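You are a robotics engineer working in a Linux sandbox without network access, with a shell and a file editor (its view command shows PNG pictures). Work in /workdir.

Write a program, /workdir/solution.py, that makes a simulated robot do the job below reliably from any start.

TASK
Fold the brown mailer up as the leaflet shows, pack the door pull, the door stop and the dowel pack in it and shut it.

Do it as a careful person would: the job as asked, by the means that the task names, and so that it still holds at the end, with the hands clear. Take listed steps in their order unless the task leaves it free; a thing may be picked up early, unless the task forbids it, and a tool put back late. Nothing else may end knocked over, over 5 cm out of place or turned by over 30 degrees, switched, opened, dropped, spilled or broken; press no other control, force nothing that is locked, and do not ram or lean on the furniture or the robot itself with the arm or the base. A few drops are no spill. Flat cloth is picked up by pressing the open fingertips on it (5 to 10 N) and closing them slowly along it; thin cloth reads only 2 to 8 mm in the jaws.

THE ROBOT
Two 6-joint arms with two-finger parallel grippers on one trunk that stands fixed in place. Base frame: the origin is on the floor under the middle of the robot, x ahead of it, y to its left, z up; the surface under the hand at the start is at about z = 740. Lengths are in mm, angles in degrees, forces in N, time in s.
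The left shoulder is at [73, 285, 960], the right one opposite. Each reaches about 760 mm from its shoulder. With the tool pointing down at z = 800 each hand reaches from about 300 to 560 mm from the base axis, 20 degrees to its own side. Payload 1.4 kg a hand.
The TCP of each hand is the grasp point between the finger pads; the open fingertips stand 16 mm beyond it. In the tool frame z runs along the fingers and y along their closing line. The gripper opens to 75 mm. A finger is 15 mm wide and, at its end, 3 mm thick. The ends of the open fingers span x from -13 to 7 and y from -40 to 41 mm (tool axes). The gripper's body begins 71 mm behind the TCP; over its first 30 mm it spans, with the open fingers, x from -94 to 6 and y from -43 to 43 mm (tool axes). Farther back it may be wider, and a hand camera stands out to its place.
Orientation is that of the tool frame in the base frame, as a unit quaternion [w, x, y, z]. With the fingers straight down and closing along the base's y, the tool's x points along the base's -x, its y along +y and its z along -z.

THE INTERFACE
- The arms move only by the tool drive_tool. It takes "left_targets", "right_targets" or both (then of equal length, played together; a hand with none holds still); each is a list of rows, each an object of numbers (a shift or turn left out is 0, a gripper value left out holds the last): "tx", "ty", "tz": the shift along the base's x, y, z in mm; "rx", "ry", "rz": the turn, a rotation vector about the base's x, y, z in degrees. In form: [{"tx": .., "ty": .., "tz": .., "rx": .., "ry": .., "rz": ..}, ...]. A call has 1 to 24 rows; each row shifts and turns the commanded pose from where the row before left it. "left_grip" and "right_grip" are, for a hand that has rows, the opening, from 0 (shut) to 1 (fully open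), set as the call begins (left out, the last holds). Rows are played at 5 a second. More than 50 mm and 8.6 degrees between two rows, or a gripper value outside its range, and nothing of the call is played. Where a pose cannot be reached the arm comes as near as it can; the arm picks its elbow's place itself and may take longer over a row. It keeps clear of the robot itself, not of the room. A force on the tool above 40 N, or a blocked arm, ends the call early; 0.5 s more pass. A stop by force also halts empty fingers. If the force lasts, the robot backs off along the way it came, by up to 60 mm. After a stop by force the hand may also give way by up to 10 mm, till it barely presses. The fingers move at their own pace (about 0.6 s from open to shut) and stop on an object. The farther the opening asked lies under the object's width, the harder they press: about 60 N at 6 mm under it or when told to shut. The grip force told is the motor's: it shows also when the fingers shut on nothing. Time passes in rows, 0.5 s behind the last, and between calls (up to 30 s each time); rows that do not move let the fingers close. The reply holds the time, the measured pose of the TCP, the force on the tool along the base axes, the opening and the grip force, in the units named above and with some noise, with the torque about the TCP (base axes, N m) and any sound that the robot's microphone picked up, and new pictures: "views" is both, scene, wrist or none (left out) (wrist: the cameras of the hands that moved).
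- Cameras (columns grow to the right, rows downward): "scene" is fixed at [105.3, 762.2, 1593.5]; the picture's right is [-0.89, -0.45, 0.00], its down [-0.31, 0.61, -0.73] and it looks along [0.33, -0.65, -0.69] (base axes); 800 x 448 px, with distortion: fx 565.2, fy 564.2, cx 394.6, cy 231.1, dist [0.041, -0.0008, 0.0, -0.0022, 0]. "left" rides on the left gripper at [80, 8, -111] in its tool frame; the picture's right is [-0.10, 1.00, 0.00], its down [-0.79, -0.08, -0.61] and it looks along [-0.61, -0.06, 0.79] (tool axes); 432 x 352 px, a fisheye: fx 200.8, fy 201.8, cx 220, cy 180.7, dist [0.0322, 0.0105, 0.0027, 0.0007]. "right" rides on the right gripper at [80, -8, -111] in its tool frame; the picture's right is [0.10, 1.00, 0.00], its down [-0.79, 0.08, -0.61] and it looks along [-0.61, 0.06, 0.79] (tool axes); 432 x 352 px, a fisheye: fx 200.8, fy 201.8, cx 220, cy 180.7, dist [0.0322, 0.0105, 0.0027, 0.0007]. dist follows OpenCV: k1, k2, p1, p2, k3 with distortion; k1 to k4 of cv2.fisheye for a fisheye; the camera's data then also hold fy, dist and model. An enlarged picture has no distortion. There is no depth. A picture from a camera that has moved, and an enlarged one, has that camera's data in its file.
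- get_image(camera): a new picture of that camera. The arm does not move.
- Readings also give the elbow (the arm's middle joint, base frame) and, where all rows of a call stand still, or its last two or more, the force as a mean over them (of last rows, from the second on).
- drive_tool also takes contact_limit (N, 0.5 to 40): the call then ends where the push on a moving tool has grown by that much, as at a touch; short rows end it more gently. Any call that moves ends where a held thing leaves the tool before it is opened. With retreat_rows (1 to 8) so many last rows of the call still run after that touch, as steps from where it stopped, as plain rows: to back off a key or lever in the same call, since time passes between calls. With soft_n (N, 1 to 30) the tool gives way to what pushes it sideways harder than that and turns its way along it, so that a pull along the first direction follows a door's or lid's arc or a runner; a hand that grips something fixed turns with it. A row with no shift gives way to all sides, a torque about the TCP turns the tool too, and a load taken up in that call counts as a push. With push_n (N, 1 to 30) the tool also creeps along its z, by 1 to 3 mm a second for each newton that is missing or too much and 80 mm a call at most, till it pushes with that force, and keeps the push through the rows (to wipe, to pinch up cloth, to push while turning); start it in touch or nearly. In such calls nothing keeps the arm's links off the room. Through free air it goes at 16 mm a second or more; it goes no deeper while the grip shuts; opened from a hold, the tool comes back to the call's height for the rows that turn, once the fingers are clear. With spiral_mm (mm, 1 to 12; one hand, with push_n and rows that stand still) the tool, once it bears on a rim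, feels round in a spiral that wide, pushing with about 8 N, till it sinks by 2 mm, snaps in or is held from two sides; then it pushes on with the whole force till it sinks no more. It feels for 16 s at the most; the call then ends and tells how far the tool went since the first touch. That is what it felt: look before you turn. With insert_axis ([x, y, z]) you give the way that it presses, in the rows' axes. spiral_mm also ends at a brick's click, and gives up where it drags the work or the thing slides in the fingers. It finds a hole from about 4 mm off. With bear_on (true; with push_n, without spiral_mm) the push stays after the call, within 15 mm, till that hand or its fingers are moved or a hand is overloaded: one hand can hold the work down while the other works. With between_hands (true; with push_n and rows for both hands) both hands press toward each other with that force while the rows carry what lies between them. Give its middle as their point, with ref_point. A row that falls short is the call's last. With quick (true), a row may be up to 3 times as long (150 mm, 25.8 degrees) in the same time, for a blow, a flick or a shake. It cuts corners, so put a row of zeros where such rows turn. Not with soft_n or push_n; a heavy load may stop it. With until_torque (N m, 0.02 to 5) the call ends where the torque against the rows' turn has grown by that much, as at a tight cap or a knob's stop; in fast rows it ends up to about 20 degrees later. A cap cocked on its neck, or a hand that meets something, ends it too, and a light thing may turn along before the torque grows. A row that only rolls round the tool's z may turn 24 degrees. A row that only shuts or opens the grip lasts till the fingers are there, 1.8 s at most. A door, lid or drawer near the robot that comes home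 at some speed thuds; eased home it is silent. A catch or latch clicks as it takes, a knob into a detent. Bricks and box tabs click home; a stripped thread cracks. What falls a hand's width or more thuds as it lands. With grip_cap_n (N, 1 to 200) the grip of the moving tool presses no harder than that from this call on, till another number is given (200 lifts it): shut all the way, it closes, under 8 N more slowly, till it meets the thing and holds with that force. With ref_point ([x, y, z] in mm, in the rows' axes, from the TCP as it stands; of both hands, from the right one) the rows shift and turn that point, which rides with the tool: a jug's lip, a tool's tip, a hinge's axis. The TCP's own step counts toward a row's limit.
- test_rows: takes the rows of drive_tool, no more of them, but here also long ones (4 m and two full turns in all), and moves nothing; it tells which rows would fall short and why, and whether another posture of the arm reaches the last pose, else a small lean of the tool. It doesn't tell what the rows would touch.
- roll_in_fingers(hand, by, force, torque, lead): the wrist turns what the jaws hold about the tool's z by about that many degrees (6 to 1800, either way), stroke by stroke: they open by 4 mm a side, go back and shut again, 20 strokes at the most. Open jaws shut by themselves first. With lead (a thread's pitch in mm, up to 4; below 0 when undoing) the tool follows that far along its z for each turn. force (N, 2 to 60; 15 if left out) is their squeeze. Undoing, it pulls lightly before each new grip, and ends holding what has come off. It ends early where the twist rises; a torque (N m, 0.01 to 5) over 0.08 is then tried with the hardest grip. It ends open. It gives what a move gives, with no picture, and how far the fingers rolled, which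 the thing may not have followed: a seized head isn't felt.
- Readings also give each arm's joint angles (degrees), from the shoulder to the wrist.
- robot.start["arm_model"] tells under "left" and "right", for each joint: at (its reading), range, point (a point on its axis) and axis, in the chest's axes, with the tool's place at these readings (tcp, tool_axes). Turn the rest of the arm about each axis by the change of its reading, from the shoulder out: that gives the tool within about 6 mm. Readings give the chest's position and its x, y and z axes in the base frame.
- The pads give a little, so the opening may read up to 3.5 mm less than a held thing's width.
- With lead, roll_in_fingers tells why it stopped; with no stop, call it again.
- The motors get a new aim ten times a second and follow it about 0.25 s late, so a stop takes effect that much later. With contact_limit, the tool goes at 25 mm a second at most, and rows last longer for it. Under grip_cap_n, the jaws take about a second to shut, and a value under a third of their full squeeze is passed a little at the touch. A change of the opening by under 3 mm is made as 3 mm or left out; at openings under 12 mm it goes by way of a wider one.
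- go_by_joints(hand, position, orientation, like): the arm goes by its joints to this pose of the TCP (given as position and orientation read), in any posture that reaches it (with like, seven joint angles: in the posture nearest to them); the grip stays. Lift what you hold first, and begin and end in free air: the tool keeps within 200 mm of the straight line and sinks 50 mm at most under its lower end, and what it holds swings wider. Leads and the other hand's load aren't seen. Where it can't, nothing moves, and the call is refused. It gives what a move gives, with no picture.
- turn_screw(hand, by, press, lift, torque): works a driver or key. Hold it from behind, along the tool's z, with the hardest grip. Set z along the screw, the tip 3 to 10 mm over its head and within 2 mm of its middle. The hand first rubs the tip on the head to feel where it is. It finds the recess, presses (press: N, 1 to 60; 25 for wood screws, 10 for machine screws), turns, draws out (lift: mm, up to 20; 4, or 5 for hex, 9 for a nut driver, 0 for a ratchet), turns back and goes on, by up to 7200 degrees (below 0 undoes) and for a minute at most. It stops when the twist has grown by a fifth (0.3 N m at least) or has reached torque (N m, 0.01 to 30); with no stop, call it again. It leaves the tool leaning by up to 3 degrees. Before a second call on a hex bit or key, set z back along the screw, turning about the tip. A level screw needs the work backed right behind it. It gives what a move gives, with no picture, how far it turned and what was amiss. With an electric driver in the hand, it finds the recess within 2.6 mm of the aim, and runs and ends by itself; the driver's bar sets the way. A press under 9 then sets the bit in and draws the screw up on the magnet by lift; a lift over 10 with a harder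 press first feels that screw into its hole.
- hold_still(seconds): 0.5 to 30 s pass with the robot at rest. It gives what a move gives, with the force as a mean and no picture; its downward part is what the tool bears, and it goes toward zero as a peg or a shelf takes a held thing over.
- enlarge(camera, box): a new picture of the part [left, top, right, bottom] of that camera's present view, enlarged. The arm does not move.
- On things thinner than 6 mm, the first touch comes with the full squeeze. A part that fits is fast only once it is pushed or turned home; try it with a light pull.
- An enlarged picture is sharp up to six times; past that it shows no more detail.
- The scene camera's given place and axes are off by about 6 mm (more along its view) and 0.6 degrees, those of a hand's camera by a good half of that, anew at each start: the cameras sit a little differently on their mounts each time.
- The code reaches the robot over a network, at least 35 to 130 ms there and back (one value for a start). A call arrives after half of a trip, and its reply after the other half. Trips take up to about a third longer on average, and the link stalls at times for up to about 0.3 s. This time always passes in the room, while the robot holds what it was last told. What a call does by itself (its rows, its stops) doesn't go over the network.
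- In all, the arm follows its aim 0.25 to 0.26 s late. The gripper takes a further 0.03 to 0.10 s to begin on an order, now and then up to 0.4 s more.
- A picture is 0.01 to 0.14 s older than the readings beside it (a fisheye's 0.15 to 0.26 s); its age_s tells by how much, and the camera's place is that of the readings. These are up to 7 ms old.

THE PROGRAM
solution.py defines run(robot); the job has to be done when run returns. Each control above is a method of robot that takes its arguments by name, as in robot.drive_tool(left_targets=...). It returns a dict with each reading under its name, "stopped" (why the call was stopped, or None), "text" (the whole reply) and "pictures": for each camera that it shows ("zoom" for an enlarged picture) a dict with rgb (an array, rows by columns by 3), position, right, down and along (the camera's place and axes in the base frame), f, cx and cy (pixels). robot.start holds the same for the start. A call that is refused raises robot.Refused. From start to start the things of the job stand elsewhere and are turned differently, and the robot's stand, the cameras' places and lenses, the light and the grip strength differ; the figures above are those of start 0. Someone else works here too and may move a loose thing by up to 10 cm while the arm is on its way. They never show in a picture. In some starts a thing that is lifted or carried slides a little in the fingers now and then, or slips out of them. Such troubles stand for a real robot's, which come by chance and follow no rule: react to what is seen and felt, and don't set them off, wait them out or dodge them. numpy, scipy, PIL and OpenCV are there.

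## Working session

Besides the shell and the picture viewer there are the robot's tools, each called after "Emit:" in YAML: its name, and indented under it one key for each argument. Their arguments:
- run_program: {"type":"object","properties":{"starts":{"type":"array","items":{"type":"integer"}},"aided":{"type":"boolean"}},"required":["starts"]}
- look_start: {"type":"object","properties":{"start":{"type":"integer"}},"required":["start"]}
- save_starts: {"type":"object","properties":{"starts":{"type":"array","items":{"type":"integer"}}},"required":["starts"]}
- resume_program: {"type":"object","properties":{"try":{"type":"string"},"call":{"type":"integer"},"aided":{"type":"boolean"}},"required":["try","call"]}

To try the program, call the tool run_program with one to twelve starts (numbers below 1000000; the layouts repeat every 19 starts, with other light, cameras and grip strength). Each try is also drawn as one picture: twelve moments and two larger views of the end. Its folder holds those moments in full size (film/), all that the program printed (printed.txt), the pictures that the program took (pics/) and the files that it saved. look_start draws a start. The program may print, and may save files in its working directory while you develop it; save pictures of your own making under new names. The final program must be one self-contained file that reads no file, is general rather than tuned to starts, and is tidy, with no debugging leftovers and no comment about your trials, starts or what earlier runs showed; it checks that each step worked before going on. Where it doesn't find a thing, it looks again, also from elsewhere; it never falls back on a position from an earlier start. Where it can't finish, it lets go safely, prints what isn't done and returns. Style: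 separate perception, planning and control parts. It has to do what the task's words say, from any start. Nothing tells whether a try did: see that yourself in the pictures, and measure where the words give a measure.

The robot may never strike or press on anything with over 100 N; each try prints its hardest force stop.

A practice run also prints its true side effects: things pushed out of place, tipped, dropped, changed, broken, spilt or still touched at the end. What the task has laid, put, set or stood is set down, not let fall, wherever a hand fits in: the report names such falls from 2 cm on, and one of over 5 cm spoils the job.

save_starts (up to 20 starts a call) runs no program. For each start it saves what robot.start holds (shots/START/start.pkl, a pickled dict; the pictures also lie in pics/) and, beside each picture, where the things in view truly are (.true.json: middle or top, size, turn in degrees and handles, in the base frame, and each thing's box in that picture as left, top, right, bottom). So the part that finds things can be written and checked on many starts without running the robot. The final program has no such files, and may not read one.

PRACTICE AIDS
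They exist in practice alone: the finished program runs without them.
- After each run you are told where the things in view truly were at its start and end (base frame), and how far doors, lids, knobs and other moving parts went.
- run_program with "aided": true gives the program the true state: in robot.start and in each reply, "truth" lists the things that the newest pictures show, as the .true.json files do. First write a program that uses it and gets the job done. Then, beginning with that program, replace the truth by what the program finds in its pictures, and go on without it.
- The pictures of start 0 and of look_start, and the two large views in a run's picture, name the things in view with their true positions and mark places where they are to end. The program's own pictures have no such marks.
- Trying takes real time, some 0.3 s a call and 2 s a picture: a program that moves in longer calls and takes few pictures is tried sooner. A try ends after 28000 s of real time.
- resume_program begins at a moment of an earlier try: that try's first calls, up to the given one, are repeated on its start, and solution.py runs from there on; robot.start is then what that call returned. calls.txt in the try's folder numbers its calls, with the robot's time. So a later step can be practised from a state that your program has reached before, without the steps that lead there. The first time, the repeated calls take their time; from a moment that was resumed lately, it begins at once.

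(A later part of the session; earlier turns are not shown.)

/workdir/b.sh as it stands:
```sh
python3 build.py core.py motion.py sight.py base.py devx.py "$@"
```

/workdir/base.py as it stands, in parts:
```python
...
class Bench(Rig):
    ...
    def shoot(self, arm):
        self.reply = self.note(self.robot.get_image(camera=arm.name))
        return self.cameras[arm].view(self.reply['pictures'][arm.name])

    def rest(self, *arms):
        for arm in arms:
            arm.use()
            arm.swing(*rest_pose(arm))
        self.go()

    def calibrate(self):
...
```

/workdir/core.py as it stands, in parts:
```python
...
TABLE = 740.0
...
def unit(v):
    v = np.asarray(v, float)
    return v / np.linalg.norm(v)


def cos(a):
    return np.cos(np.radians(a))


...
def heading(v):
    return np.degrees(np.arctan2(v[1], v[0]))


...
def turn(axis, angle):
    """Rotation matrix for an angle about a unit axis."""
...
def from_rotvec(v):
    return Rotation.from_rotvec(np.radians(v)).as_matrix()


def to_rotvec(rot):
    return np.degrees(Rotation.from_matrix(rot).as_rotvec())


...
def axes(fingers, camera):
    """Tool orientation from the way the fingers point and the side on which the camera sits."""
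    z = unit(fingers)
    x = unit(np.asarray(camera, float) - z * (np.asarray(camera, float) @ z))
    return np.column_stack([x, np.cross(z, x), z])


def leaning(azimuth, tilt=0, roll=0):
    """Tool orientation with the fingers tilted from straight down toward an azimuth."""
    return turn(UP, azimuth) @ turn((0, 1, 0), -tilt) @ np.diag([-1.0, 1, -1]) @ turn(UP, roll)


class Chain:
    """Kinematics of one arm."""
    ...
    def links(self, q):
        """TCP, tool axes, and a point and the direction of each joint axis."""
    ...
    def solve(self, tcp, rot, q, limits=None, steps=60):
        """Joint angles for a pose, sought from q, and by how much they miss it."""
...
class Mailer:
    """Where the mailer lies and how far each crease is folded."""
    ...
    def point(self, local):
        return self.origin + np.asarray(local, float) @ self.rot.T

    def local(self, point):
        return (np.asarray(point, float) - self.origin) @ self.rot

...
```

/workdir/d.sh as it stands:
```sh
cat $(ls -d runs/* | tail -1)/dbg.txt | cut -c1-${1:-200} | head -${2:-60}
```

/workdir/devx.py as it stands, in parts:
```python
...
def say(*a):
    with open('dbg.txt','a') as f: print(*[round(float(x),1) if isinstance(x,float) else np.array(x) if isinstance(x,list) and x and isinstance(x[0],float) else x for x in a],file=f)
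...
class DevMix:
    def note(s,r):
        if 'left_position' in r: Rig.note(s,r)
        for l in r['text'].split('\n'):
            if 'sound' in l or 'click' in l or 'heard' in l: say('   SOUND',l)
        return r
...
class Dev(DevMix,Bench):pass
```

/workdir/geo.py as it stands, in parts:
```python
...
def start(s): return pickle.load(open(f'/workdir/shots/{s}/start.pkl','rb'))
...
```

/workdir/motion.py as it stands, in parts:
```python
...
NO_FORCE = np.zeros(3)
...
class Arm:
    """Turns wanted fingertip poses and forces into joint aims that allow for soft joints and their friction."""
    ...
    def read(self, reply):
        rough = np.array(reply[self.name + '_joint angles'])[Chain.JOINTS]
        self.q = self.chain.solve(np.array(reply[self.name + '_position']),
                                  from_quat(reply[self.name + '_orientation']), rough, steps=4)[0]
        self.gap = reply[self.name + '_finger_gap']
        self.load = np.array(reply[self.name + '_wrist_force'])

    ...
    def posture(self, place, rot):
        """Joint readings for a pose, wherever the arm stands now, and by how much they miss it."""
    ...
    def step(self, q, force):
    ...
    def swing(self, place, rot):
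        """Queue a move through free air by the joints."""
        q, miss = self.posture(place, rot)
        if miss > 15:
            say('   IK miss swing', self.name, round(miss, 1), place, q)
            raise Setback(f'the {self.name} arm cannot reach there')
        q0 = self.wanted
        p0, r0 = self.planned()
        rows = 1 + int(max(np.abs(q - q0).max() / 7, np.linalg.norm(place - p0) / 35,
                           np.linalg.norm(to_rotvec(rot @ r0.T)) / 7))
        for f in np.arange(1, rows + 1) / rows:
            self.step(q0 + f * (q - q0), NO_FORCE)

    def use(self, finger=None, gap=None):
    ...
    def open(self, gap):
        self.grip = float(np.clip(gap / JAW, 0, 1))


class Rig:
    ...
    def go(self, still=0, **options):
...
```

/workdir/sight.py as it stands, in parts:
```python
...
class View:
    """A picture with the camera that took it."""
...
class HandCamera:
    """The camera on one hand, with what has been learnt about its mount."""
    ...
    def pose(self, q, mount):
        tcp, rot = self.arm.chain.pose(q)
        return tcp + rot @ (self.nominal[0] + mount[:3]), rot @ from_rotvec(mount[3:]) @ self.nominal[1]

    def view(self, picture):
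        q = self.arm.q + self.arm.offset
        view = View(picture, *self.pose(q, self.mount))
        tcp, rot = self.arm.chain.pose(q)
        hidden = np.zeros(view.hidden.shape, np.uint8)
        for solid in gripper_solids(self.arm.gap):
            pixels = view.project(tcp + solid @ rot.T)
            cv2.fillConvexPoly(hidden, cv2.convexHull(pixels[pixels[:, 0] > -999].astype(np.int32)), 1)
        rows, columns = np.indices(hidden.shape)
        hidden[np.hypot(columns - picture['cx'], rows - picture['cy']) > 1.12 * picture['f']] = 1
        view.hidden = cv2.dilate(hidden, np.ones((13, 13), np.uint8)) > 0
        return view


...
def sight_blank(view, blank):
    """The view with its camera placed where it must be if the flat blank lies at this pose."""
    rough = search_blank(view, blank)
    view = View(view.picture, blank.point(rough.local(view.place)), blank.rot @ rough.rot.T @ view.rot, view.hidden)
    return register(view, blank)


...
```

```bash
cd /workdir && time python3 a2.py 2>&1 | grep -v "^$" | cut -c1-190 | head -50
```

```text
7 off [4.28 3.73 0.66]
   left rms [1.04 0.95 0.71 0.28 0.22 0.25] off [-1.66  0.2   0.18  0.35 -0.7   2.98] cam [-4.89  2.16  2.27 -0.02  0.52 -0.33] 
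      sag [-0. -0.  0.  0.  0. -0.] back [-0. -0.  0.  0. -0. -0.] sin [-0. -0.  0. -0.  0.  0.] [ 0.  0.  0. -0.  0.  0.]
   right rms [1.17 0.94 1.   0.26 0.23 0.21] off [ 1.4  -0.74  1.37 -3.8   0.63 -2.19] cam [ 2.6  -1.06 -4.48  0.02 -0.11 -0.01] 
      sag [0. 0. 0. 0. 0. 0.] back [0. 0. 0. 0. 0. 0.] sin [0. 0. 0. 0. 0. 0.] [0. 0. 0. 0. 0. 0.]
7 off+sag [3.86 3.26 0.55]
   left rms [0.88 0.98 0.66 0.17 0.14 0.24] off [-1.58  0.1  -1.05  0.4  -0.81  2.93] cam [-4.81  2.37  3.81 -0.14  0.48 -0.35] 
      sag [-0.    0.    0.19  0.85  1.16 -0.  ] back [-0. -0.  0.  0.  0.  0.] sin [-0.  0.  0. -0.  0. -0.] [ 0. -0.  0. -0. -0.  0.]
   right rms [1.15 1.05 0.6  0.21 0.17 0.21] off [ 1.39 -2.04  1.81 -3.71  0.65 -2.1 ] cam [ 2.59 -0.99 -2.43  0.01 -0.13 -0.01] 
      sag [-0.    0.11 -0.07  0.59  1.38 -0.  ] back [0. 0. 0. 0. 0. 0.] sin [0. 0. 0. 0. 0. 0.] [0. 0. 0. 0. 0. 0.]
7 off+sag+back [3.91 3.39 0.63]
   left rms [0.64 0.84 0.59 0.15 0.14 0.14] off [-1.55  0.13 -1.33  0.33 -0.71  3.05] cam [-4.81  2.39  3.13 -0.1   0.46 -0.36] 
      sag [0.   0.   0.27 0.61 0.41 0.  ] back [-0.15 -0.07 -0.08 -0.07 -0.18 -0.18] sin [ 0.  0. -0.  0. -0. -0.] [ 0.  0. -0.  0. -0.  0.]
   right rms [0.97 0.97 0.64 0.2  0.15 0.12] off [ 1.38 -2.02  1.44 -3.62  0.62 -2.13] cam [ 2.64 -0.99 -2.58  0.01 -0.11 -0.01] 
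      sag [ 0.    0.11 -0.01  0.45  0.85 -0.  ] back [-0.13 -0.05 -0.06 -0.1  -0.11 -0.12] sin [0. 0. 0. 0. 0. 0.] [0. 0. 0. 0. 0. 0.]
7 off+sag+sin [3.33 2.03 0.46]
   left rms [0.85 1.   0.66 0.18 0.15 0.18] off [-1.23  0.89 -1.55  0.45 -0.8   3.  ] cam [-4.73  2.45  3.49 -0.14  0.49 -0.36] 
      sag [-0.   -0.07  0.27  0.67  0.07 -0.  ] back [-0. -0. -0. -0.  0. -0.] sin [-0.28  0.45 -0.01 -0.13 -0.7  -0.17] [-0. -0. -0.  0.  0.  0.]
   right rms [0.92 0.92 0.77 0.22 0.17 0.22] off [ 1.04 -1.3   2.97 -3.96  0.65 -2.1 ] cam [ 2.79 -0.85 -3.21  0.03 -0.12 -0.03] 
      sag [ 0.   -0.   -0.19  0.37  0.75 -0.  ] back [ 0. -0. -0. -0.  0. -0.] sin [ 0.4  -0.   -0.9  -0.79 -0.38 -0.12] [0. 0. 0. 0. 0. 0.]
7 off+sag+back+sin+base [0.62 0.29 0.33]
   left rms [0.62 0.81 0.49 0.09 0.13 0.12] off [-0.94  1.72 -1.39  0.28 -1.03  3.19] cam [-4.7   2.45  3.43 -0.09  0.36 -0.36] 
      sag [ 0.   -0.06  0.28  0.47  0.34 -0.  ] back [-0.16 -0.08 -0.08 -0.11 -0.13 -0.18] sin [-0.21  0.41  0.01  0.   -0.41 -0.07] [-0.78 -0.22  0.93 -0.12 -0.87  0.1 ]
   right rms [0.64 0.62 0.62 0.14 0.13 0.1 ] off [ 0.88 -0.54  1.31 -3.71  0.29 -2.04] cam [ 2.59 -0.98 -2.92  0.06 -0.14 -0.01] 
      sag [ 0.    0.08 -0.07  0.32  0.42 -0.  ] back [-0.16 -0.07 -0.01 -0.06 -0.12 -0.14] sin [ 0.15 -0.37 -0.46 -0.39 -0.33  0.04] [-6.08 -3.05  0.75  0.12 -0.72  0.1 ]
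17 off [ 3.06 -7.33 -1.98]
   left rms [1.5  1.05 1.51 0.29 0.33 0.25] off [ 1.87 -1.02  1.91 -4.39  0.62 -1.12] cam [-3.16  1.99 -0.64 -0.02 -0.04 -0.14] 
      sag [-0.  0.  0. -0.  0. -0.] back [-0.  0.  0.  0.  0.  0.] sin [ 0.  0. -0. -0.  0. -0.] [-0. -0.  0.  0.  0.  0.]
   right rms [1.08 1.15 1.   0.29 0.24 0.28] off [-0.69  0.76 -0.63  1.84  1.88  1.15] cam [ 1.46  0.52 -1.25  0.11  0.05 -0.01] 
      sag [0. 0. 0. 0. 0. 0.] back [0. 0. 0. 0. 0. 0.] sin [0. 0. 0. 0. 0. 0.] [0. 0. 0. 0. 0. 0.]
17 off+sag [ 2.55 -7.31 -2.01]
   left rms [1.36 1.05 1.35 0.29 0.28 0.24] off [ 1.94 -1.54 -1.1  -4.18  0.66 -1.11] cam [-3.29  2.16  0.84 -0.09 -0.09 -0.16] 
      sag [ 0.    0.03  0.6  -0.04  1.63  0.  ] back [-0.  0. -0. -0. -0. -0.] sin [ 0. -0.  0. -0.  0.  0.] [-0.  0. -0.  0.  0. -0.]
   right rms [0.99 1.1  1.   0.26 0.21 0.27] off [-0.64  0.1  -0.16  1.79  1.89  1.22] cam [ 1.54  0.5   0.05  0.11  0.03 -0.  ] 
      sag [ 0.    0.05 -0.09  0.65  0.78  0.  ] back [0. 0. 0. 0. 0. 0.] sin [0. 0. 0. 0. 0. 0.] [0. 0. 0. 0. 0. 0.]
17 off+sag+back [ 2.9  -7.   -1.97]
   left rms [1.17 1.08 1.29 0.28 0.27 0.18] off [ 1.95 -1.2  -2.1  -4.17  0.67 -1.09] cam [-3.27  2.39  0.45 -0.1  -0.1  -0.18] 
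      sag [-0.   -0.    0.78 -0.15  1.08 -0.  ] back [-0.1  -0.02 -0.15 -0.08 -0.13 -0.12] sin [-0. -0.  0.  0.  0. -0.] [ 0. -0. -0.  0.  0.  0.]
   right rms [0.95 0.95 0.92 0.24 0.22 0.14] off [-0.64  0.16 -0.99  1.81  1.87  1.18] cam [ 1.7   0.43 -0.24  0.09  0.09  0.  ] 
      sag [0.   0.06 0.04 0.53 0.31 0.  ] back [-0.18 -0.09 -0.02 -0.03 -0.11 -0.12] sin [0. 0. 0. 0. 0. 0.] [0. 0. 0. 0. 0. 0.]
17 off+sag+sin [ 3.04 -5.74 -1.83]
   left rms [1.37 0.88 1.46 0.28 0.26 0.21] off [ 1.42 -2.6  -0.59 -3.71  0.69 -1.14] cam [-2.51  1.92  1.73 -0.03 -0.05 -0.13] 
      sag [ 0.    0.13  0.47 -0.6   0.27  0.  ] back [-0.  0. -0. -0. -0. -0.] sin [ 0.52 -0.93 -0.39 -1.07 -0.81 -0.26] [ 0. -0. -0. -0.  0.  0.]
   right rms [0.83 1.04 0.8  0.26 0.2  0.24] off [-0.09  4.23 -3.77  1.86  1.91  1.18] cam [ 1.35  0.4  -1.05  0.1   0.03  0.  ] 
      sag [-0.   -0.36  0.53  0.46 -0.38  0.  ] back [-0. -0. -0.  0. -0. -0.] sin [-0.77  2.96  0.73  0.71 -0.68 -0.07] [0. 0. 0. 0. 0. 0.]
17 off+sag+back+sin+base [ 0.62 -0.68 -1.19]
   left rms [1.05 0.67 0.88 0.18 0.19 0.16] off [ 0.79  1.97 -4.97 -2.9  -0.01 -1.23] cam [-2.38  2.28  2.75 -0.13 -0.25 -0.16] 
      sag [-0.   -0.08  0.9  -0.25 -0.08 -0.  ] back [-0.16 -0.05 -0.13 -0.05 -0.15 -0.11] sin [ 0.02  0.6   0.56 -0.46 -0.96 -0.1 ] [-10.55   3.4    0.61  -0.13  -1.31  -0.09]
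   right rms [0.73 0.93 0.45 0.13 0.14 0.14] off [-0.09  6.09 -2.29  1.11  1.51  0.96] cam [ 1.8   0.44 -0.    0.1   0.01 -0.01] 
      sag [-0.   -0.54  0.48  0.76  0.04  0.  ] back [-0.18 -0.05 -0.02 -0.03 -0.14 -0.11] sin [-0.09  3.72  0.07  0.5  -0.41 -0.06] [ 3.69  4.2   1.94  0.1  -0.96 -0.01]
real	0m35.867s
user	0m41.065s
sys	0m0.081s
```

```bash
cd /workdir && cat > a3.py <<'E'
from core import *
import pickle,geo
np.set_printoptions(precision=2,suppress=True,linewidth=200)
def grav(c,q):
    p,R,pts,axs=c.links(q)
    ms=[(1,1.2,(pts[1]+pts[2])/2),(2,1.0,(pts[2]+pts[3])/2),(3,0.45,pts[3]*.3+pts[4]*.7),(4,.35,pts[5]),(5,.7,pts[5]+R[:,2]*40)]
    return np.array([sum(np.cross(x-pts[j],[0,0,-9.81e-3*m])@axs[j] for i,m,x in ms if i>=j) for j in range(6)])
def tw(w,t,o,tip): return np.r_[t+np.cross(np.radians(w),tip-o),4*np.array(w,float)]
OFF={7:dict(left=[-1.66,.2,.18,.35,-.7,2.98],right=[1.4,-.74,1.37,-3.8,.63,-2.19]),17:dict(left=[1.87,-1.02,1.91,-4.39,0.62,-1.12],right=[-0.69,0.76,-0.63,1.84,1.88,1.15])}
S=[]
for s in(7,17):
    D,K=pickle.load(open(f'tmp/cal{s}.pkl','rb'))
    for h in D:
        c=Chain(geo.start(s)['arm_model'][h]);rows=[]
        for d in D[h]:
            q=d['q']+OFF[s][h];p,R,pts,axs=c.links(q);P=p+R@d['cp'];Rc=R@d['cR'];tip=p+R@[0,0,16]
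            dR=d['R']@Rc.T;y=np.r_[d['P']+dR@(tip-P)-tip,4*to_rotvec(dR)];Z=np.zeros(3);I=np.eye(3)
            jo=np.array([tw(a,Z,o,tip) for a,o in zip(axs,pts)]).T
            Rl=[np.eye(3)]
            for i in range(6):Rl.append(Rl[-1]@turn(c.axes[i],q[i]-c.at[i]))
            B=dict(off=jo,camt=np.array([tw(Z,R[:,k],P,tip) for k in range(3)]).T,camr=np.array([tw(R[:,k],Z,P,tip) for k in range(3)]).T,
              baset=np.array([tw(Z,I[k],P,tip) for k in range(3)]).T,baser=np.array([tw(I[k],Z,pts[0],tip) for k in range(3)]).T,
              blank=np.array([tw(Z,I[0],P,tip),tw(Z,I[1],P,tip),tw(I[2],Z,np.array([400,0,740]),tip)]).T,
              linkt=np.array([tw(Z,Rl[i][:,k],P,tip) for i in range(1,6) for k in range(3)]).T,
              linkr=np.array([tw(Rl[i][:,k],Z,pts[i],tip) for i in range(1,6) for k in range(3)]).T,
              sin=np.c_[jo*np.sin(np.radians(q)),jo*np.cos(np.radians(q))],sin2=np.c_[jo*np.sin(np.radians(2*q)),jo*np.cos(np.radians(2*q))],sag=jo*grav(c,q))
            rows.append((y,B,jo@np.tanh((d['qc']-d['q'])/.2),jo@(grav(c,q)*[0,0,0,1,1,0]),jo@(grav(c,q)*[0,1,1,0,0,0])))
        S.append(rows)
def cv(pri,back=0,sag=0,sag2=0,n=12):
    E=[];rng=np.random.default_rng(0)
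    for rows in S:
        A=np.array([np.concatenate([B[k]*v for k,v in pri.items()],1) for y,B,*_ in rows]);Y=np.array([y+back*b-sag*g-sag2*g2 for y,B,b,g,g2 in rows]);e=[]
        for t in range(40):
            p=rng.permutation(len(rows));a=A[p[:n]].reshape(-1,A.shape[2]);x=np.linalg.solve(a.T@a/.5+np.eye(a.shape[1]),a.T@Y[p[:n]].ravel()/.5);e.append(Y[p[n:]]-A[p[n:]]@x)
        e=np.concatenate(e);E.append([np.sqrt((e[:,:3]**2).sum(1).mean()),np.sqrt((e[:,3:]**2).sum(1).mean())/4])
    return np.array(E).T.ravel()
b=dict(off=3,camt=3,camr=.5,blank=10)
print('off',cv(b));print('back',cv(b,.12));print('sag',cv(b,.12,.5));print('sag2',cv(b,.12,.5,.06))
for k,v in(('baset',3),('baser',.5),('linkt',1),('linkt',2),('linkr',.2),('linkr',.5),('sin',.5),('sin',1.5),('sin2',.3),('sag',.2)):print(k,v,cv({**b,k:v},.12,.5,.06))
for n in(8,12,16):
  print(n,cv({**b,'linkr':.3,'baser':.3},.12,.5,.06,n),cv({**b,'linkr':.3,'baser':.3,'linkt':1},.12,.5,.06,n),cv({**b,'linkr':.3,'baser':.3,'linkt':1,'sin':.4},.12,.5,.06,n))
E
python3 a3.py
```

```text
off [2.02 1.86 2.89 2.97 0.49 0.42 0.57 0.52]
back [1.73 1.68 2.73 2.86 0.37 0.31 0.51 0.46]
sag [1.64 1.76 2.72 2.82 0.31 0.3  0.49 0.46]
sag2 [1.55 1.52 2.61 2.66 0.31 0.27 0.5  0.42]
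baset 3 [1.56 1.53 2.62 2.69 0.31 0.27 0.5  0.42]
baser 0.5 [1.43 1.39 2.22 2.65 0.27 0.22 0.47 0.38]
linkt 1 [1.61 1.5  2.7  2.77 0.31 0.27 0.5  0.42]
linkt 2 [1.67 1.57 2.8  2.88 0.31 0.27 0.5  0.43]
linkr 0.2 [1.58 1.54 2.54 2.73 0.32 0.27 0.5  0.43]
linkr 0.5 [1.59 1.55 2.54 2.78 0.34 0.27 0.51 0.45]
sin 0.5 [1.66 1.53 2.74 2.43 0.3  0.29 0.56 0.42]
sin 1.5 [1.73 1.6  2.97 2.42 0.31 0.29 0.59 0.43]
sin2 0.3 [1.69 1.6  2.82 2.39 0.31 0.28 0.56 0.42]
sag 0.2 [1.59 1.53 2.67 2.78 0.31 0.28 0.53 0.45]
8 [1.61 1.59 2.39 2.82 0.32 0.26 0.5  0.43] [1.65 1.6  2.42 2.81 0.32 0.26 0.5  0.42] [1.67 1.64 2.42 2.69 0.3  0.27 0.51 0.43]
12 [1.46 1.45 2.14 2.72 0.29 0.24 0.48 0.4 ] [1.5  1.46 2.21 2.79 0.3  0.24 0.48 0.4 ] [1.52 1.5  2.22 2.6  0.26 0.25 0.49 0.41]
16 [1.47 1.45 2.07 2.56 0.28 0.23 0.49 0.37] [1.49 1.47 2.13 2.71 0.29 0.24 0.49 0.37] [1.47 1.53 2.15 2.51 0.25 0.24 0.49 0.4 ]
```

```bash
cd /workdir && cat > tp.py <<'E'
import pickle,glob
def tape(n):
    f=open(glob.glob(f'/workdir/runs/{n}*/tape.pkl')[0],'rb');st=pickle.load(f);L=[]
    while True:
        try:L.append(pickle.load(f))
        except EOFError:return st,L
E
cat > a4.py <<'E'
from base import *
from tp import tape
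np.set_printoptions(precision=2,suppress=True,linewidth=200)
st,L=tape('027');A={h:Arm(h,st) for h in('left','right')};C={h:HandCamera(A[h],st) for h in A};b=Mailer(391,-43,-131);S=[];X=[]
for n,k,r in L:
    if n=='get_image' and k['camera']!='scene':
        h=k['camera'];A[h].read(r);v,f=sight_blank(C[h].view(r['pictures'][h]),b);S.append((C[h],A[h].q,v));X.append((f,r['pictures'][h]['age_s']))
m,e=calibrate(S[:-1],b);print(m.x,m.y,m.yaw,e)
for (c,q,v),x in zip(S,X):
    p,R=c.pose(q+c.arm.offset,c.mount);P=m.point(b.local(v.place));Rv_=m.rot@b.rot.T@v.rot;dR=R@Rv_.T
    print(c.arm.name[0],x,q.round(),p-P,to_rotvec(dR),p+dR@(m.origin-P)-m.origin)
E
python3 a4.py
```

```text
Traceback (most recent call last):
  File "/workdir/a4.py", line 7, in <module>
    h=k['camera'];A[h].read(r);v,f=sight_blank(C[h].view(r['pictures'][h]),b);S.append((C[h],A[h].q,v));X.append((f,r['pictures'][h]['age_s']))
                  ~~~~~~~~~^^^
  File "/workdir/motion.py", line 29, in read
    rough = np.array(reply[self.name + '_joint angles'])[Chain.JOINTS]
                     ~~~~~^^^^^^^^^^^^^^^^^^^^^^^^^^^^^
KeyError: 'left_joint angles'
```

```bash
cd /workdir && python3 - <<'E'
t=open('sight.py').read()
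t=t.replace('''    def view(self, picture):
        q = self.arm.q + self.arm.offset
''','''    def view(self, picture):
        """The picture with the camera's true place; the joint readings follow from the place that it states."""
        stated = View(picture)
        rot = stated.rot @ self.nominal[1].T
        self.arm.q = self.arm.chain.solve(stated.place - rot @ self.nominal[0], rot, self.arm.q, steps=6)[0]
        q = self.arm.q + self.arm.offset
''')
open('sight.py','w').write(t)
t=open('base.py').read()
t=t.replace("self.reply = self.note(self.robot.get_image(camera=arm.name))","self.reply = self.robot.get_image(camera=arm.name)")
open('base.py','w').write(t)
t=open('a4.py').read()
t=t.replace("    if n=='get_image'","    if n=='drive_tool':[a.read(r) for a in A.values()]\n    if n=='get_image'").replace("A[h].read(r);v,f","q0=A[h].q;v,f").replace("r['pictures'][h]['age_s']","np.abs(q0-A[h].q).max().round(2)")
open('a4.py','w').write(t)
E
python3 a4.py | sed 's/np.float64//'
```

```text
390.4463859386258 -42.850799848793216 -131.36329358022203 1.0533905077233505
l (224, (0.09)) [ 27.  37.  73.  61.  68. -68.] [ 0.98  0.68 -0.46] [-0.14 -0.15 -0.19] [ 0.78  0.41 -0.08]
l (214, (0.11)) [ 56.  17.  98.  53. 108. -50.] [-0.12 -0.1   0.55] [ 0.04 -0.14 -0.01] [0.59 0.14 0.63]
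l (254, (0.15)) [ 35. -19. 136.  31.  83. -49.] [-0.4  -0.63 -1.4 ] [-0.23  0.04  0.13] [ 0.15 -1.31 -0.22]
l (188, (0.2)) [ 72.  43.  84.  58. 127. -30.] [-0.58 -0.68  1.75] [ 0.51 -0.16  0.  ] [0.09 1.46 1.58]
l (269, (0.09)) [ 12.   4. 118.  45.  58. -14.] [-0.41  0.43 -1.11] [-0.43  0.24  0.15] [-0.67 -0.99  0.55]
l (227, (0.18)) [ 57.   3. 117.  38. 113. -10.] [-0.43 -1.77  0.51] [ 0.17 -0.25  0.28] [ 1.59 -0.1   0.75]
l (239, (0.11)) [15. 34. 85. 54. 61.  3.] [-0.52  0.06 -0.65] [-0.32  0.17  0.08] [-0.92 -1.19  0.54]
l (243, (0.16)) [ 32.  -8. 143.   6.  79.  39.] [-0.34 -0.3  -0.72] [-0.28 -0.23  0.1 ] [ 0.74 -0.92  0.98]
l (252, (0.17)) [ 60.  25.  98.  47. 119.  40.] [ 1.12 -0.28  1.16] [0.42 0.05 0.02] [0.95 1.25 0.53]
l (225, (0.13)) [ 24.   5. 110.  42.  73.  41.] [ 0.25  0.21 -0.69] [-0.4   0.08  0.13] [ 0.2  -1.57  0.28]
l (157, (0.17)) [24. 23. 99. 47. 81. 79.] [-1.89 -2.08 -0.66] [ 0.21 -0.16 -0.12] [-1.32 -1.24 -0.81]
l (140, (0.43)) [43. 51. 54. 75. 99. 84.] [ 2.1  -1.04  1.71] [ 0.18  0.26 -0.18] [ 1.2  -0.55  1.58]
r (193, (0.25)) [ 27.  15. 115.  36.  79. -84.] [-0.3   1.22 -1.39] [ 0.17 -0.14  0.53] [-1.71  1.64 -0.82]
r (177, (0.38)) [ 46.  35.  79.  63.  97. -79.] [2.37 0.32 1.03] [-0.01  0.06  0.22] [1.88 0.11 1.05]
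r (187, (0.2)) [ 18.  15. 112.  36.  75. -66.] [ 0.45  0.31 -1.13] [ 0.26 -0.1  -0.21] [ 1.74  1.21 -0.01]
r (287, (0.21)) [ -1.   5. 122.  38.  57. -66.] [-2.11  0.21 -1.37] [-0.17 -0.14 -0.04] [-1.4  -0.4  -2.21]
r (249, (0.11)) [ -4.  28.  84.  78.  57. -29.] [-0.83 -0.42  0.51] [-0.32  0.75 -0.09] [-4.09 -2.08 -2.11]
r (244, (0.21)) [ 42.  -8. 142.  11.  97. -16.] [-1.58  1.23  0.16] [ 0.06 -0.47 -0.24] [0.64 0.67 1.76]
r (159, (0.17)) [ 62.  32.  89.  66. 122. -12.] [0.84 0.43 2.75] [-0.53  0.39  0.12] [-1.13 -1.8   1.21]
r (214, (0.08)) [ 23.  -1. 127.  32.  73.   4.] [ 0.79  1.69 -0.08] [ 0.18  0.01 -0.16] [1.2  1.91 0.4 ]
r (157, (0.08)) [15. 56. 56. 80. 61. 13.] [ 1.28 -0.17  0.89] [0.05 0.48 0.18] [-1.22  0.09  0.92]
r (151, (0.22)) [12. 31. 97. 47. 62. 41.] [-0.84 -2.   -2.05] [ 0.3  -0.35 -0.12] [ 0.9  -0.78 -1.13]
r (237, (0.19)) [ 36.  -5. 122.  37.  95.  67.] [ 0.02  1.18 -1.47] [ 0.05 -0.34 -0.12] [ 1.69  1.03 -0.34]
r (256, (0.32)) [ 58.  30.  94.  50. 126.  88.] [-0.37  0.69  1.86] [-0.01 -0.06 -0.06] [-0.32  0.48  2.04]
r (176, (0.41)) [40. 55. 40. 85. 91. -8.] [1.54 1.73 3.91] [-0.36  0.96  0.4 ] [-3.39  0.27  2.97]
```

```bash
cd /workdir && cat > x2.py <<'E'
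def run(robot):
    np.set_printoptions(precision=2)
    H=Dev(robot);L,R=H.arms
    H.rest(L,R)
    for P,Rr in(([420,-200,850],leaning(20,20,30)),([330,-330,950],leaning(-20,10,-30))):
        R.swing(np.array(P,float),Rr);r=H.go();t0=r['t'];say('aim-wanted',R.aim-R.wanted)
        say(0,R.q-R.wanted)
        for s in(.5,.5,1,2,5,15):
            r=H.note(robot.hold_still(seconds=s));say(r['t']-t0,R.q-R.wanted)
    p,Rr=R.chain.pose(R.wanted+[10,5,-5,5,5,5]);q=Rotation.from_matrix(Rr).as_quat()
    r=H.note(robot.go_by_joints(hand='right',position=p.tolist(),orientation=[q[3],q[0],q[1],q[2]]));say(r['t'],r['text'][:300],R.q-R.wanted-[10,5,-5,5,5,5])
    R.aim=R.wanted=R.wanted+[10,5,-5,5,5,5]
    for P,Rr in(([420,-200,850],leaning(20,20,30)),([330,-330,950],leaning(-20,10,-30))):
        R.swing(np.array(P,float),Rr);r=H.go();say(0,R.q-R.wanted)
        R.queue=[R.wanted+R.BIAS];H.go();say('drop',R.q-R.wanted)
        r=H.note(robot.hold_still(seconds=15));say(R.q-R.wanted)
E
sh b.sh x2.py
```

```text
(no output)
```

Emit:
run_program:
  starts: [13]
  aided: true

```text
start 13: the program ran to its end; ended at 100 s after 22 calls; force stops 0; side effects: none; picture: runs/028_start13/film.png
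truly, at the start (base frame, mm): brown mailer middle [391.0, -43.0, 741.0], turned -131.0 degrees; door pull middle [493.0, 400.0, 748.0], turned -93.0 degrees; brown mailer inside top [394.0, -46.0, 743.0], turned -131.0 degrees; door stop middle [296.0, -409.0, 748.0], turned -58.0 degrees; dowel pack middle [652.0, -384.0, 748.0], turned -60.0 degrees; brown mailer front wall middle [315.0, 23.0, 741.0], turned to 0.0 degrees (shut 90.0, open 0.0); brown mailer right front ear middle [228.0, -78.0, 741.0], turned to -0.0 degrees (shut 90.0, open 0.0); brown mailer right wall top middle [268.0, -182.0, 741.0], turned to 0.0 degrees (shut 90.0, open 0.0); brown mailer right outer wall middle [295.0, -152.0, 741.0], turned to 0.0 degrees (shut 90.0, open 0.0); brown mailer right inner wall middle [242.0, -211.0, 741.0], turned to 0.0 degrees (shut 90.0, open 0.0); brown mailer left front ear middle [405.0, 123.0, 741.0], turned to -0.0 degrees (shut 90.0, open 0.0); brown mailer right back ear middle [377.0, -209.0, 741.0], turned to 0.0 degrees (shut 90.0, open 0.0); brown mailer left outer wall middle [486.0, 66.0, 741.0], turned to 0.0 degrees (shut 90.0, open 0.0); brown mailer back wall middle [466.0, -109.0, 741.0], turned to -0.0 degrees (shut 90.0, open 0.0); brown mailer right lid wing middle [458.0, -268.0, 741.0], turned to 0.0 degrees (shut 90.0, open 0.0); brown mailer left wall top middle [513.0, 96.0, 741.0], turned to 0.0 degrees (shut 90.0, open 0.0)
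truly, at the end (base frame, mm): brown mailer middle [391.0, -43.0, 741.0], turned -131.0 degrees; door pull middle [493.0, 400.0, 748.0], turned -93.0 degrees; brown mailer inside top [394.0, -46.0, 743.0], turned -131.0 degrees; door stop middle [296.0, -409.0, 748.0], turned -58.0 degrees; dowel pack middle [652.0, -384.0, 748.0], turned -60.0 degrees; brown mailer right back ear middle [377.0, -209.0, 741.0], turned to 0.0 degrees (shut 90.0, open 0.0); brown mailer right inner wall middle [242.0, -211.0, 741.0], turned to 0.0 degrees (shut 90.0, open 0.0); brown mailer right lid wing middle [458.0, -268.0, 741.0], turned to 0.0 degrees (shut 90.0, open 0.0); brown mailer right wall top middle [268.0, -182.0, 741.0], turned to 0.0 degrees (shut 90.0, open 0.0); brown mailer right outer wall middle [295.0, -152.0, 741.0], turned to 0.0 degrees (shut 90.0, open 0.0); brown mailer back wall middle [466.0, -109.0, 741.0], turned to -0.0 degrees (shut 90.0, open 0.0); brown mailer lid middle [540.0, -175.0, 741.0], turned to -0.0 degrees (shut 90.0, open 0.0); brown mailer right front ear middle [228.0, -78.0, 741.0], turned to -0.0 degrees (shut 90.0, open 0.0); brown mailer tuck flap middle [612.0, -238.0, 741.0], turned to -0.0 degrees (shut 90.0, open 0.0); brown mailer front wall middle [315.0, 23.0, 741.0], turned to 0.0 degrees (shut 90.0, open 0.0); brown mailer left lid wing middle [623.0, -82.0, 741.0], turned to 0.0 degrees (shut 90.0, open 0.0)
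truly, parts that move: brown mailer front wall turns from 90 (shut) to 0 (open) degrees: 0 at the start, 0 to 0 on the way, 0 at the end; brown mailer right front ear turns from 90 (shut) to 0 (open) degrees: -0 at the start, -0 to -0 on the way, -0 at the end; brown mailer right wall top turns from 90 (shut) to 0 (open) degrees: 0 at the start, 0 to 0 on the way, 0 at the end; brown mailer right outer wall turns from 90 (shut) to 0 (open) degrees: 0 at the start, 0 to 0 on the way, 0 at the end; brown mailer right inner wall turns from 90 (shut) to 0 (open) degrees: 0 at the start, 0 to 0 on the way, 0 at the end; brown mailer left front ear turns from 90 (shut) to 0 (open) degrees: -0 at the start, -0 to -0 on the way, -0 at the end; brown mailer right back ear turns from 90 (shut) to 0 (open) degrees: 0 at the start, 0 to 0 on the way, 0 at the end; brown mailer left outer wall turns from 90 (shut) to 0 (open) degrees: 0 at the start, 0 to 0 on the way, 0 at the end
```

```bash
cd /workdir && sh d.sh
```

```text
aim-wanted [ 0.3   1.15  0.5  -0.85 -0.7   0.65]
0 [-0.06  0.5  -0.69  1.19 -0.26 -0.74]
1.1 [ 0.2   0.63 -0.71  0.21 -0.46 -0.05]
2.2 [ 0.2   0.63 -0.66  0.16 -0.46 -0.05]
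3.8 [ 0.21  0.62 -0.62  0.13 -0.45 -0.04]
6.4 [ 0.17  0.67 -0.71  0.3  -0.5  -0.09]
11.9 [ 0.27  0.67 -0.54  0.15 -0.36 -0.01]
27.5 [ 0.35  0.74 -0.01 -0.47 -0.29  0.3 ]
aim-wanted [-0.3  -1.15 -1.3   0.95  0.7  -0.65]
0 [ 0.09 -0.05 -0.15 -1.57 -0.16  1.64]
1.1 [-0.08 -0.09 -0.28  0.    0.05 -0.35]
2.2 [-0.1  -0.07 -0.35  0.05  0.05 -0.37]
3.8 [-0.12 -0.05 -0.39  0.07  0.04 -0.39]
6.3 [-0.17 -0.22 -0.27  0.01  0.03 -0.32]
11.9 [-0.21 -0.26 -0.35  0.01  0.01 -0.37]
27.5 [-0.34 -0.3  -0.6   0.07 -0.05 -0.5 ]
63.6 t: 63.6
left_position: [244.8, 469.6, 977.4]
left_orientation: [-0.005, -0.299, 0.954, 0.003]
left_wrist_force: [1.2, 0.2, -0.1]
left_wrist_torque: [-0.01, -0.02, 0.05]
left_finger_gap: 75.0
left_gripper_force: 0.1
left_joint angles: [-41.1, 5.2, 0.0, 99.9, 75.3, 90.5, -6.4]
left_elbow: [93.1, 329.1 [-0.46 -0.87  1.48 -1.68 -1.56 -1.31]
0 [-0.21  0.23 -0.28  1.93  0.42 -1.62]
drop [-0.2   0.24 -0.29  0.25  0.04 -0.19]
[-0.24  0.2  -0.29  0.19  0.06 -0.24]
0 [ 0.38 -0.36  0.56 -1.96 -0.1   1.93]
drop [ 0.36 -0.53  0.7  -0.71 -0.11  0.33]
[ 0.46 -0.47  0.51 -0.7  -0.    0.3 ]
```

```bash
cd /workdir
python3 - <<'E'
t=open('/workdir/motion.py').read()
t=t.replace('''        rows = 1 + int(max(np.abs(q - q0).max() / 7, np.linalg.norm(place - p0) / 35,
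                           np.linalg.norm(to_rotvec(rot @ r0.T)) / 7))
        for f in np.arange(1, rows + 1) / rows:
            self.step(q0 + f * (q - q0), NO_FORCE)
''','''        rows = 3 + int(max(np.abs(q - q0).max() / 6, np.linalg.norm(place - p0) / 32,
                           np.linalg.norm(to_rotvec(rot @ r0.T)) / 6))
        for f in np.arange(1, rows + 1) / rows:
            self.step(q0 + (q - q0) * (1 - cos(180 * f)) / 2, NO_FORCE)
''')
open('/workdir/motion.py','w').write(t)
E
cat > x3.py <<'E'
import pickle
def run(robot):
    H=Dev(robot);rng=np.random.default_rng(int(robot.start['left_position'][1]*10)%1000);log=[]
    H.rest(*H.arms);t=[t for t in robot.start['truth'] if t['name']=='brown mailer'][0];b=Mailer(*t['centre'][:2],t['yaw'])
    for arm in H.arms:
        cam=H.cameras[arm];P=[];target=0.6*b.point([0,50,0])+0.4*np.array([400,90*arm.side,TABLE])
        while len(P)<20:
            az=heading(target-arm.chain.points[0]);rot=from_rotvec([*rng.uniform(-45,45,2),0])@leaning(az,8,rng.uniform(-105,105))
            place=target+[*rng.uniform(-70,70,2),0]-rot@unit([-.35,0,1])*rng.uniform(240,380)-rot@(cam.nominal[0]-arm.point)
            if not(290<place[0]<520 and -100<place[1]*arm.side<330 and place[2]>TABLE+90):continue
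            q,m=arm.posture(place,rot)
            if m<.5 and np.abs(q[:,None]-arm.chain.range).min()>5 and arm.chain.links(q)[2][3:,0].min()>220:P.append((q[5],place,rot))
        for _,p,r in sorted(P,key=lambda x:x[0]):
            arm.swing(p,r);H.go(still=4);pic=robot.get_image(camera=arm.name)['pictures'][arm.name];v=cam.view(pic);v2,f=sight_blank(v,b)
            log.append(dict(h=arm.name,q=arm.q,aim=arm.aim,wanted=arm.wanted,sense=arm.sense,P=v2.place,R=v2.rot,n=f,nom=cam.nominal))
        H.rest(arm)
    pickle.dump(log,open('cal.pkl','wb'))
E
sh b.sh x3.py
```

```text
(no output)
```

Emit:
run_program:
  starts: [13,17,4]
  aided: true

```text
start 13: the program ran to its end; ended at 166 s after 85 calls; force stops 0; side effects: none; picture: runs/029_start13/film.png
truly, at the start (base frame, mm): brown mailer middle [391.0, -43.0, 741.0], turned -131.0 degrees; door pull middle [493.0, 400.0, 748.0], turned -93.0 degrees; brown mailer inside top [394.0, -46.0, 743.0], turned -131.0 degrees; door stop middle [296.0, -409.0, 748.0], turned -58.0 degrees; dowel pack middle [652.0, -384.0, 748.0], turned -60.0 degrees; brown mailer front wall middle [315.0, 23.0, 741.0], turned to 0.0 degrees (shut 90.0, open 0.0); brown mailer right front ear middle [228.0, -78.0, 741.0], turned to -0.0 degrees (shut 90.0, open 0.0); brown mailer right wall top middle [268.0, -182.0, 741.0], turned to 0.0 degrees (shut 90.0, open 0.0); brown mailer right outer wall middle [295.0, -152.0, 741.0], turned to 0.0 degrees (shut 90.0, open 0.0); brown mailer right inner wall middle [242.0, -211.0, 741.0], turned to 0.0 degrees (shut 90.0, open 0.0); brown mailer left front ear middle [405.0, 123.0, 741.0], turned to -0.0 degrees (shut 90.0, open 0.0); brown mailer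 right back ear middle [377.0, -209.0, 741.0], turned to 0.0 degrees (shut 90.0, open 0.0); brown mailer left outer wall middle [486.0, 66.0, 741.0], turned to 0.0 degrees (shut 90.0, open 0.0); brown mailer back wall middle [466.0, -109.0, 741.0], turned to -0.0 degrees (shut 90.0, open 0.0); brown mailer right lid wing middle [458.0, -268.0, 741.0], turned to 0.0 degrees (shut 90.0, open 0.0); brown mailer left wall top middle [513.0, 96.0, 741.0], turned to 0.0 degrees (shut 90.0, open 0.0)
truly, at the end (base frame, mm): brown mailer middle [391.0, -43.0, 741.0], turned -131.0 degrees; door pull middle [493.0, 400.0, 748.0], turned -93.0 degrees; brown mailer inside top [394.0, -46.0, 743.0], turned -131.0 degrees; door stop middle [296.0, -409.0, 748.0], turned -58.0 degrees; dowel pack middle [652.0, -384.0, 748.0], turned -60.0 degrees; brown mailer right inner wall middle [242.0, -211.0, 741.0], turned to 0.0 degrees (shut 90.0, open 0.0); brown mailer right lid wing middle [458.0, -268.0, 741.0], turned to 0.0 degrees (shut 90.0, open 0.0); brown mailer right back ear middle [377.0, -209.0, 741.0], turned to 0.0 degrees (shut 90.0, open 0.0); brown mailer right wall top middle [268.0, -182.0, 741.0], turned to 0.0 degrees (shut 90.0, open 0.0); brown mailer right outer wall middle [295.0, -152.0, 741.0], turned to 0.0 degrees (shut 90.0, open 0.0); brown mailer left front ear middle [405.0, 123.0, 741.0], turned to -0.0 degrees (shut 90.0, open 0.0)
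truly, parts that move: brown mailer front wall turns from 90 (shut) to 0 (open) degrees: 0 at the start, 0 to 0 on the way, 0 at the end; brown mailer right front ear turns from 90 (shut) to 0 (open) degrees: -0 at the start, -0 to -0 on the way, -0 at the end; brown mailer right wall top turns from 90 (shut) to 0 (open) degrees: 0 at the start, 0 to 0 on the way, 0 at the end; brown mailer right outer wall turns from 90 (shut) to 0 (open) degrees: 0 at the start, 0 to 0 on the way, 0 at the end; brown mailer right inner wall turns from 90 (shut) to 0 (open) degrees: 0 at the start, 0 to 0 on the way, 0 at the end; brown mailer left front ear turns from 90 (shut) to 0 (open) degrees: -0 at the start, -0 to -0 on the way, -0 at the end; brown mailer right back ear turns from 90 (shut) to 0 (open) degrees: 0 at the start, 0 to 0 on the way, 0 at the end; brown mailer left outer wall turns from 90 (shut) to 0 (open) degrees: 0 at the start, 0 to 0 on the way, 0 at the end

start 17: the program ran to its end; ended at 175 s after 86 calls; force stops 0; side effects: none; picture: runs/029_start17/film.png
truly, at the start (base frame, mm): brown mailer middle [428.0, -50.0, 741.0], turned -76.0 degrees; door pull middle [460.0, 273.0, 748.0], turned -46.0 degrees; brown mailer inside top [432.0, -50.0, 743.0], turned -76.0 degrees; door stop middle [317.0, -288.0, 748.0], turned 139.0 degrees; dowel pack middle [668.0, -311.0, 748.0], turned 138.0 degrees; brown mailer left front ear middle [300.0, 56.0, 741.0], turned to -0.0 degrees (shut 90.0, open 0.0); brown mailer left wall top middle [385.0, 129.0, 741.0], turned to 0.0 degrees (shut 90.0, open 0.0); brown mailer left outer wall middle [394.0, 90.0, 741.0], turned to 0.0 degrees (shut 90.0, open 0.0); brown mailer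 left inner wall middle [375.0, 167.0, 741.0], turned to 0.0 degrees (shut 90.0, open 0.0); brown mailer front wall middle [331.0, -74.0, 741.0], turned to 0.0 degrees (shut 90.0, open 0.0); brown mailer left back ear middle [493.0, 103.0, 741.0], turned to 0.0 degrees (shut 90.0, open 0.0); brown mailer right front ear middle [363.0, -204.0, 741.0], turned to -0.0 degrees (shut 90.0, open 0.0); brown mailer back wall middle [526.0, -27.0, 741.0], turned to -0.0 degrees (shut 90.0, open 0.0); brown mailer right outer wall middle [462.0, -191.0, 741.0], turned to 0.0 degrees (shut 90.0, open 0.0); brown mailer right wall top middle [472.0, -230.0, 741.0], turned to 0.0 degrees (shut 90.0, open 0.0); brown mailer left lid wing middle [593.0, 118.0, 741.0], turned to 0.0 degrees (shut 90.0, open 0.0)
truly, at the end (base frame, mm): brown mailer middle [428.0, -50.0, 741.0], turned -76.0 degrees; door pull middle [460.0, 273.0, 748.0], turned -46.0 degrees; brown mailer inside top [432.0, -50.0, 743.0], turned -76.0 degrees; door stop middle [317.0, -288.0, 748.0], turned 139.0 degrees; dowel pack middle [668.0, -311.0, 748.0], turned 138.0 degrees; brown mailer right front ear middle [363.0, -204.0, 741.0], turned to -0.0 degrees (shut 90.0, open 0.0); brown mailer right inner wall middle [481.0, -268.0, 741.0], turned to 0.0 degrees (shut 90.0, open 0.0); brown mailer right wall top middle [472.0, -230.0, 741.0], turned to 0.0 degrees (shut 90.0, open 0.0); brown mailer left inner wall middle [375.0, 167.0, 741.0], turned to 0.0 degrees (shut 90.0, open 0.0); brown mailer right outer wall middle [462.0, -191.0, 741.0], turned to 0.0 degrees (shut 90.0, open 0.0); brown mailer left wall top middle [385.0, 129.0, 741.0], turned to 0.0 degrees (shut 90.0, open 0.0)
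truly, parts that move: brown mailer left front ear turns from 90 (shut) to 0 (open) degrees: -0 at the start, -0 to -0 on the way, -0 at the end; brown mailer left wall top turns from 90 (shut) to 0 (open) degrees: 0 at the start, 0 to 0 on the way, 0 at the end; brown mailer left outer wall turns from 90 (shut) to 0 (open) degrees: 0 at the start, 0 to 0 on the way, 0 at the end; brown mailer left inner wall turns from 90 (shut) to 0 (open) degrees: 0 at the start, 0 to 0 on the way, 0 at the end; brown mailer front wall turns from 90 (shut) to 0 (open) degrees: 0 at the start, 0 to 0 on the way, 0 at the end; brown mailer left back ear turns from 90 (shut) to 0 (open) degrees: 0 at the start, 0 to 0 on the way, 0 at the end; brown mailer right front ear turns from 90 (shut) to 0 (open) degrees: -0 at the start, -0 to -0 on the way, -0 at the end; brown mailer back wall turns from 90 (shut) to 0 (open) degrees: -0 at the start, -0 to -0 on the way, -0 at the end

start 4: the program ran to its end; ended at 166 s after 86 calls; force stops 0; side effects: none; picture: runs/029_start4/film.png
truly, at the start (base frame, mm): brown mailer middle [429.0, -159.0, 741.0], turned -87.0 degrees; door pull middle [433.0, 338.0, 748.0], turned 47.0 degrees; brown mailer inside top [433.0, -159.0, 743.0], turned -87.0 degrees; door stop middle [463.0, -490.0, 748.0], turned 169.0 degrees; dowel pack middle [606.0, -395.0, 748.0], turned 123.0 degrees; brown mailer right front ear middle [337.0, -298.0, 741.0], turned to -0.0 degrees (shut 90.0, open 0.0); brown mailer right inner wall middle [441.0, -383.0, 741.0], turned to 0.0 degrees (shut 90.0, open 0.0); brown mailer right wall top middle [439.0, -344.0, 741.0], turned to 0.0 degrees (shut 90.0, open 0.0); brown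 mailer right outer wall middle [437.0, -304.0, 741.0], turned to -0.0 degrees (shut 90.0, open 0.0); brown mailer left front ear middle [323.0, -31.0, 741.0], turned to -0.0 degrees (shut 90.0, open 0.0); brown mailer left inner wall middle [417.0, 64.0, 741.0], turned to 0.0 degrees (shut 90.0, open 0.0); brown mailer left wall top middle [419.0, 25.0, 741.0], turned to 0.0 degrees (shut 90.0, open 0.0); brown mailer right back ear middle [536.0, -288.0, 741.0], turned to 0.0 degrees (shut 90.0, open 0.0); brown mailer left outer wall middle [421.0, -15.0, 741.0], turned to 0.0 degrees (shut 90.0, open 0.0); brown mailer front wall middle [329.0, -165.0, 741.0], turned to 0.0 degrees (shut 90.0, open 0.0); brown mailer back wall middle [530.0, -154.0, 741.0], turned to -0.0 degrees (shut 90.0, open 0.0)
truly, at the end (base frame, mm): brown mailer middle [429.0, -159.0, 741.0], turned -87.0 degrees; door pull middle [433.0, 338.0, 748.0], turned 47.0 degrees; brown mailer inside top [433.0, -159.0, 743.0], turned -87.0 degrees; door stop middle [463.0, -490.0, 748.0], turned 169.0 degrees; dowel pack middle [606.0, -395.0, 748.0], turned 123.0 degrees; brown mailer right front ear middle [337.0, -298.0, 741.0], turned to -0.0 degrees (shut 90.0, open 0.0); brown mailer right inner wall middle [441.0, -383.0, 741.0], turned to 0.0 degrees (shut 90.0, open 0.0); brown mailer right wall top middle [439.0, -344.0, 741.0], turned to 0.0 degrees (shut 90.0, open 0.0); brown mailer right outer wall middle [437.0, -304.0, 741.0], turned to -0.0 degrees (shut 90.0, open 0.0); brown mailer front wall middle [329.0, -165.0, 741.0], turned to 0.0 degrees (shut 90.0, open 0.0); brown mailer right back ear middle [536.0, -288.0, 741.0], turned to 0.0 degrees (shut 90.0, open 0.0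)
truly, parts that move: brown mailer right front ear turns from 90 (shut) to 0 (open) degrees: -0 at the start, -0 to -0 on the way, -0 at the end; brown mailer right inner wall turns from 90 (shut) to 0 (open) degrees: 0 at the start, 0 to 0 on the way, 0 at the end; brown mailer right wall top turns from 90 (shut) to 0 (open) degrees: 0 at the start, 0 to 0 on the way, 0 at the end; brown mailer right outer wall turns from 90 (shut) to 0 (open) degrees: -0 at the start, -0 to -0 on the way, -0 at the end; brown mailer left front ear turns from 90 (shut) to 0 (open) degrees: -0 at the start, -0 to -0 on the way, -0 at the end; brown mailer left inner wall turns from 90 (shut) to 0 (open) degrees: 0 at the start, 0 to 0 on the way, 0 at the end; brown mailer left wall top turns from 90 (shut) to 0 (open) degrees: 0 at the start, 0 to 0 on the way, 0 at the end; brown mailer right back ear turns from 90 (shut) to 0 (open) degrees: 0 at the start, 0 to 0 on the way, 0 at the end
```

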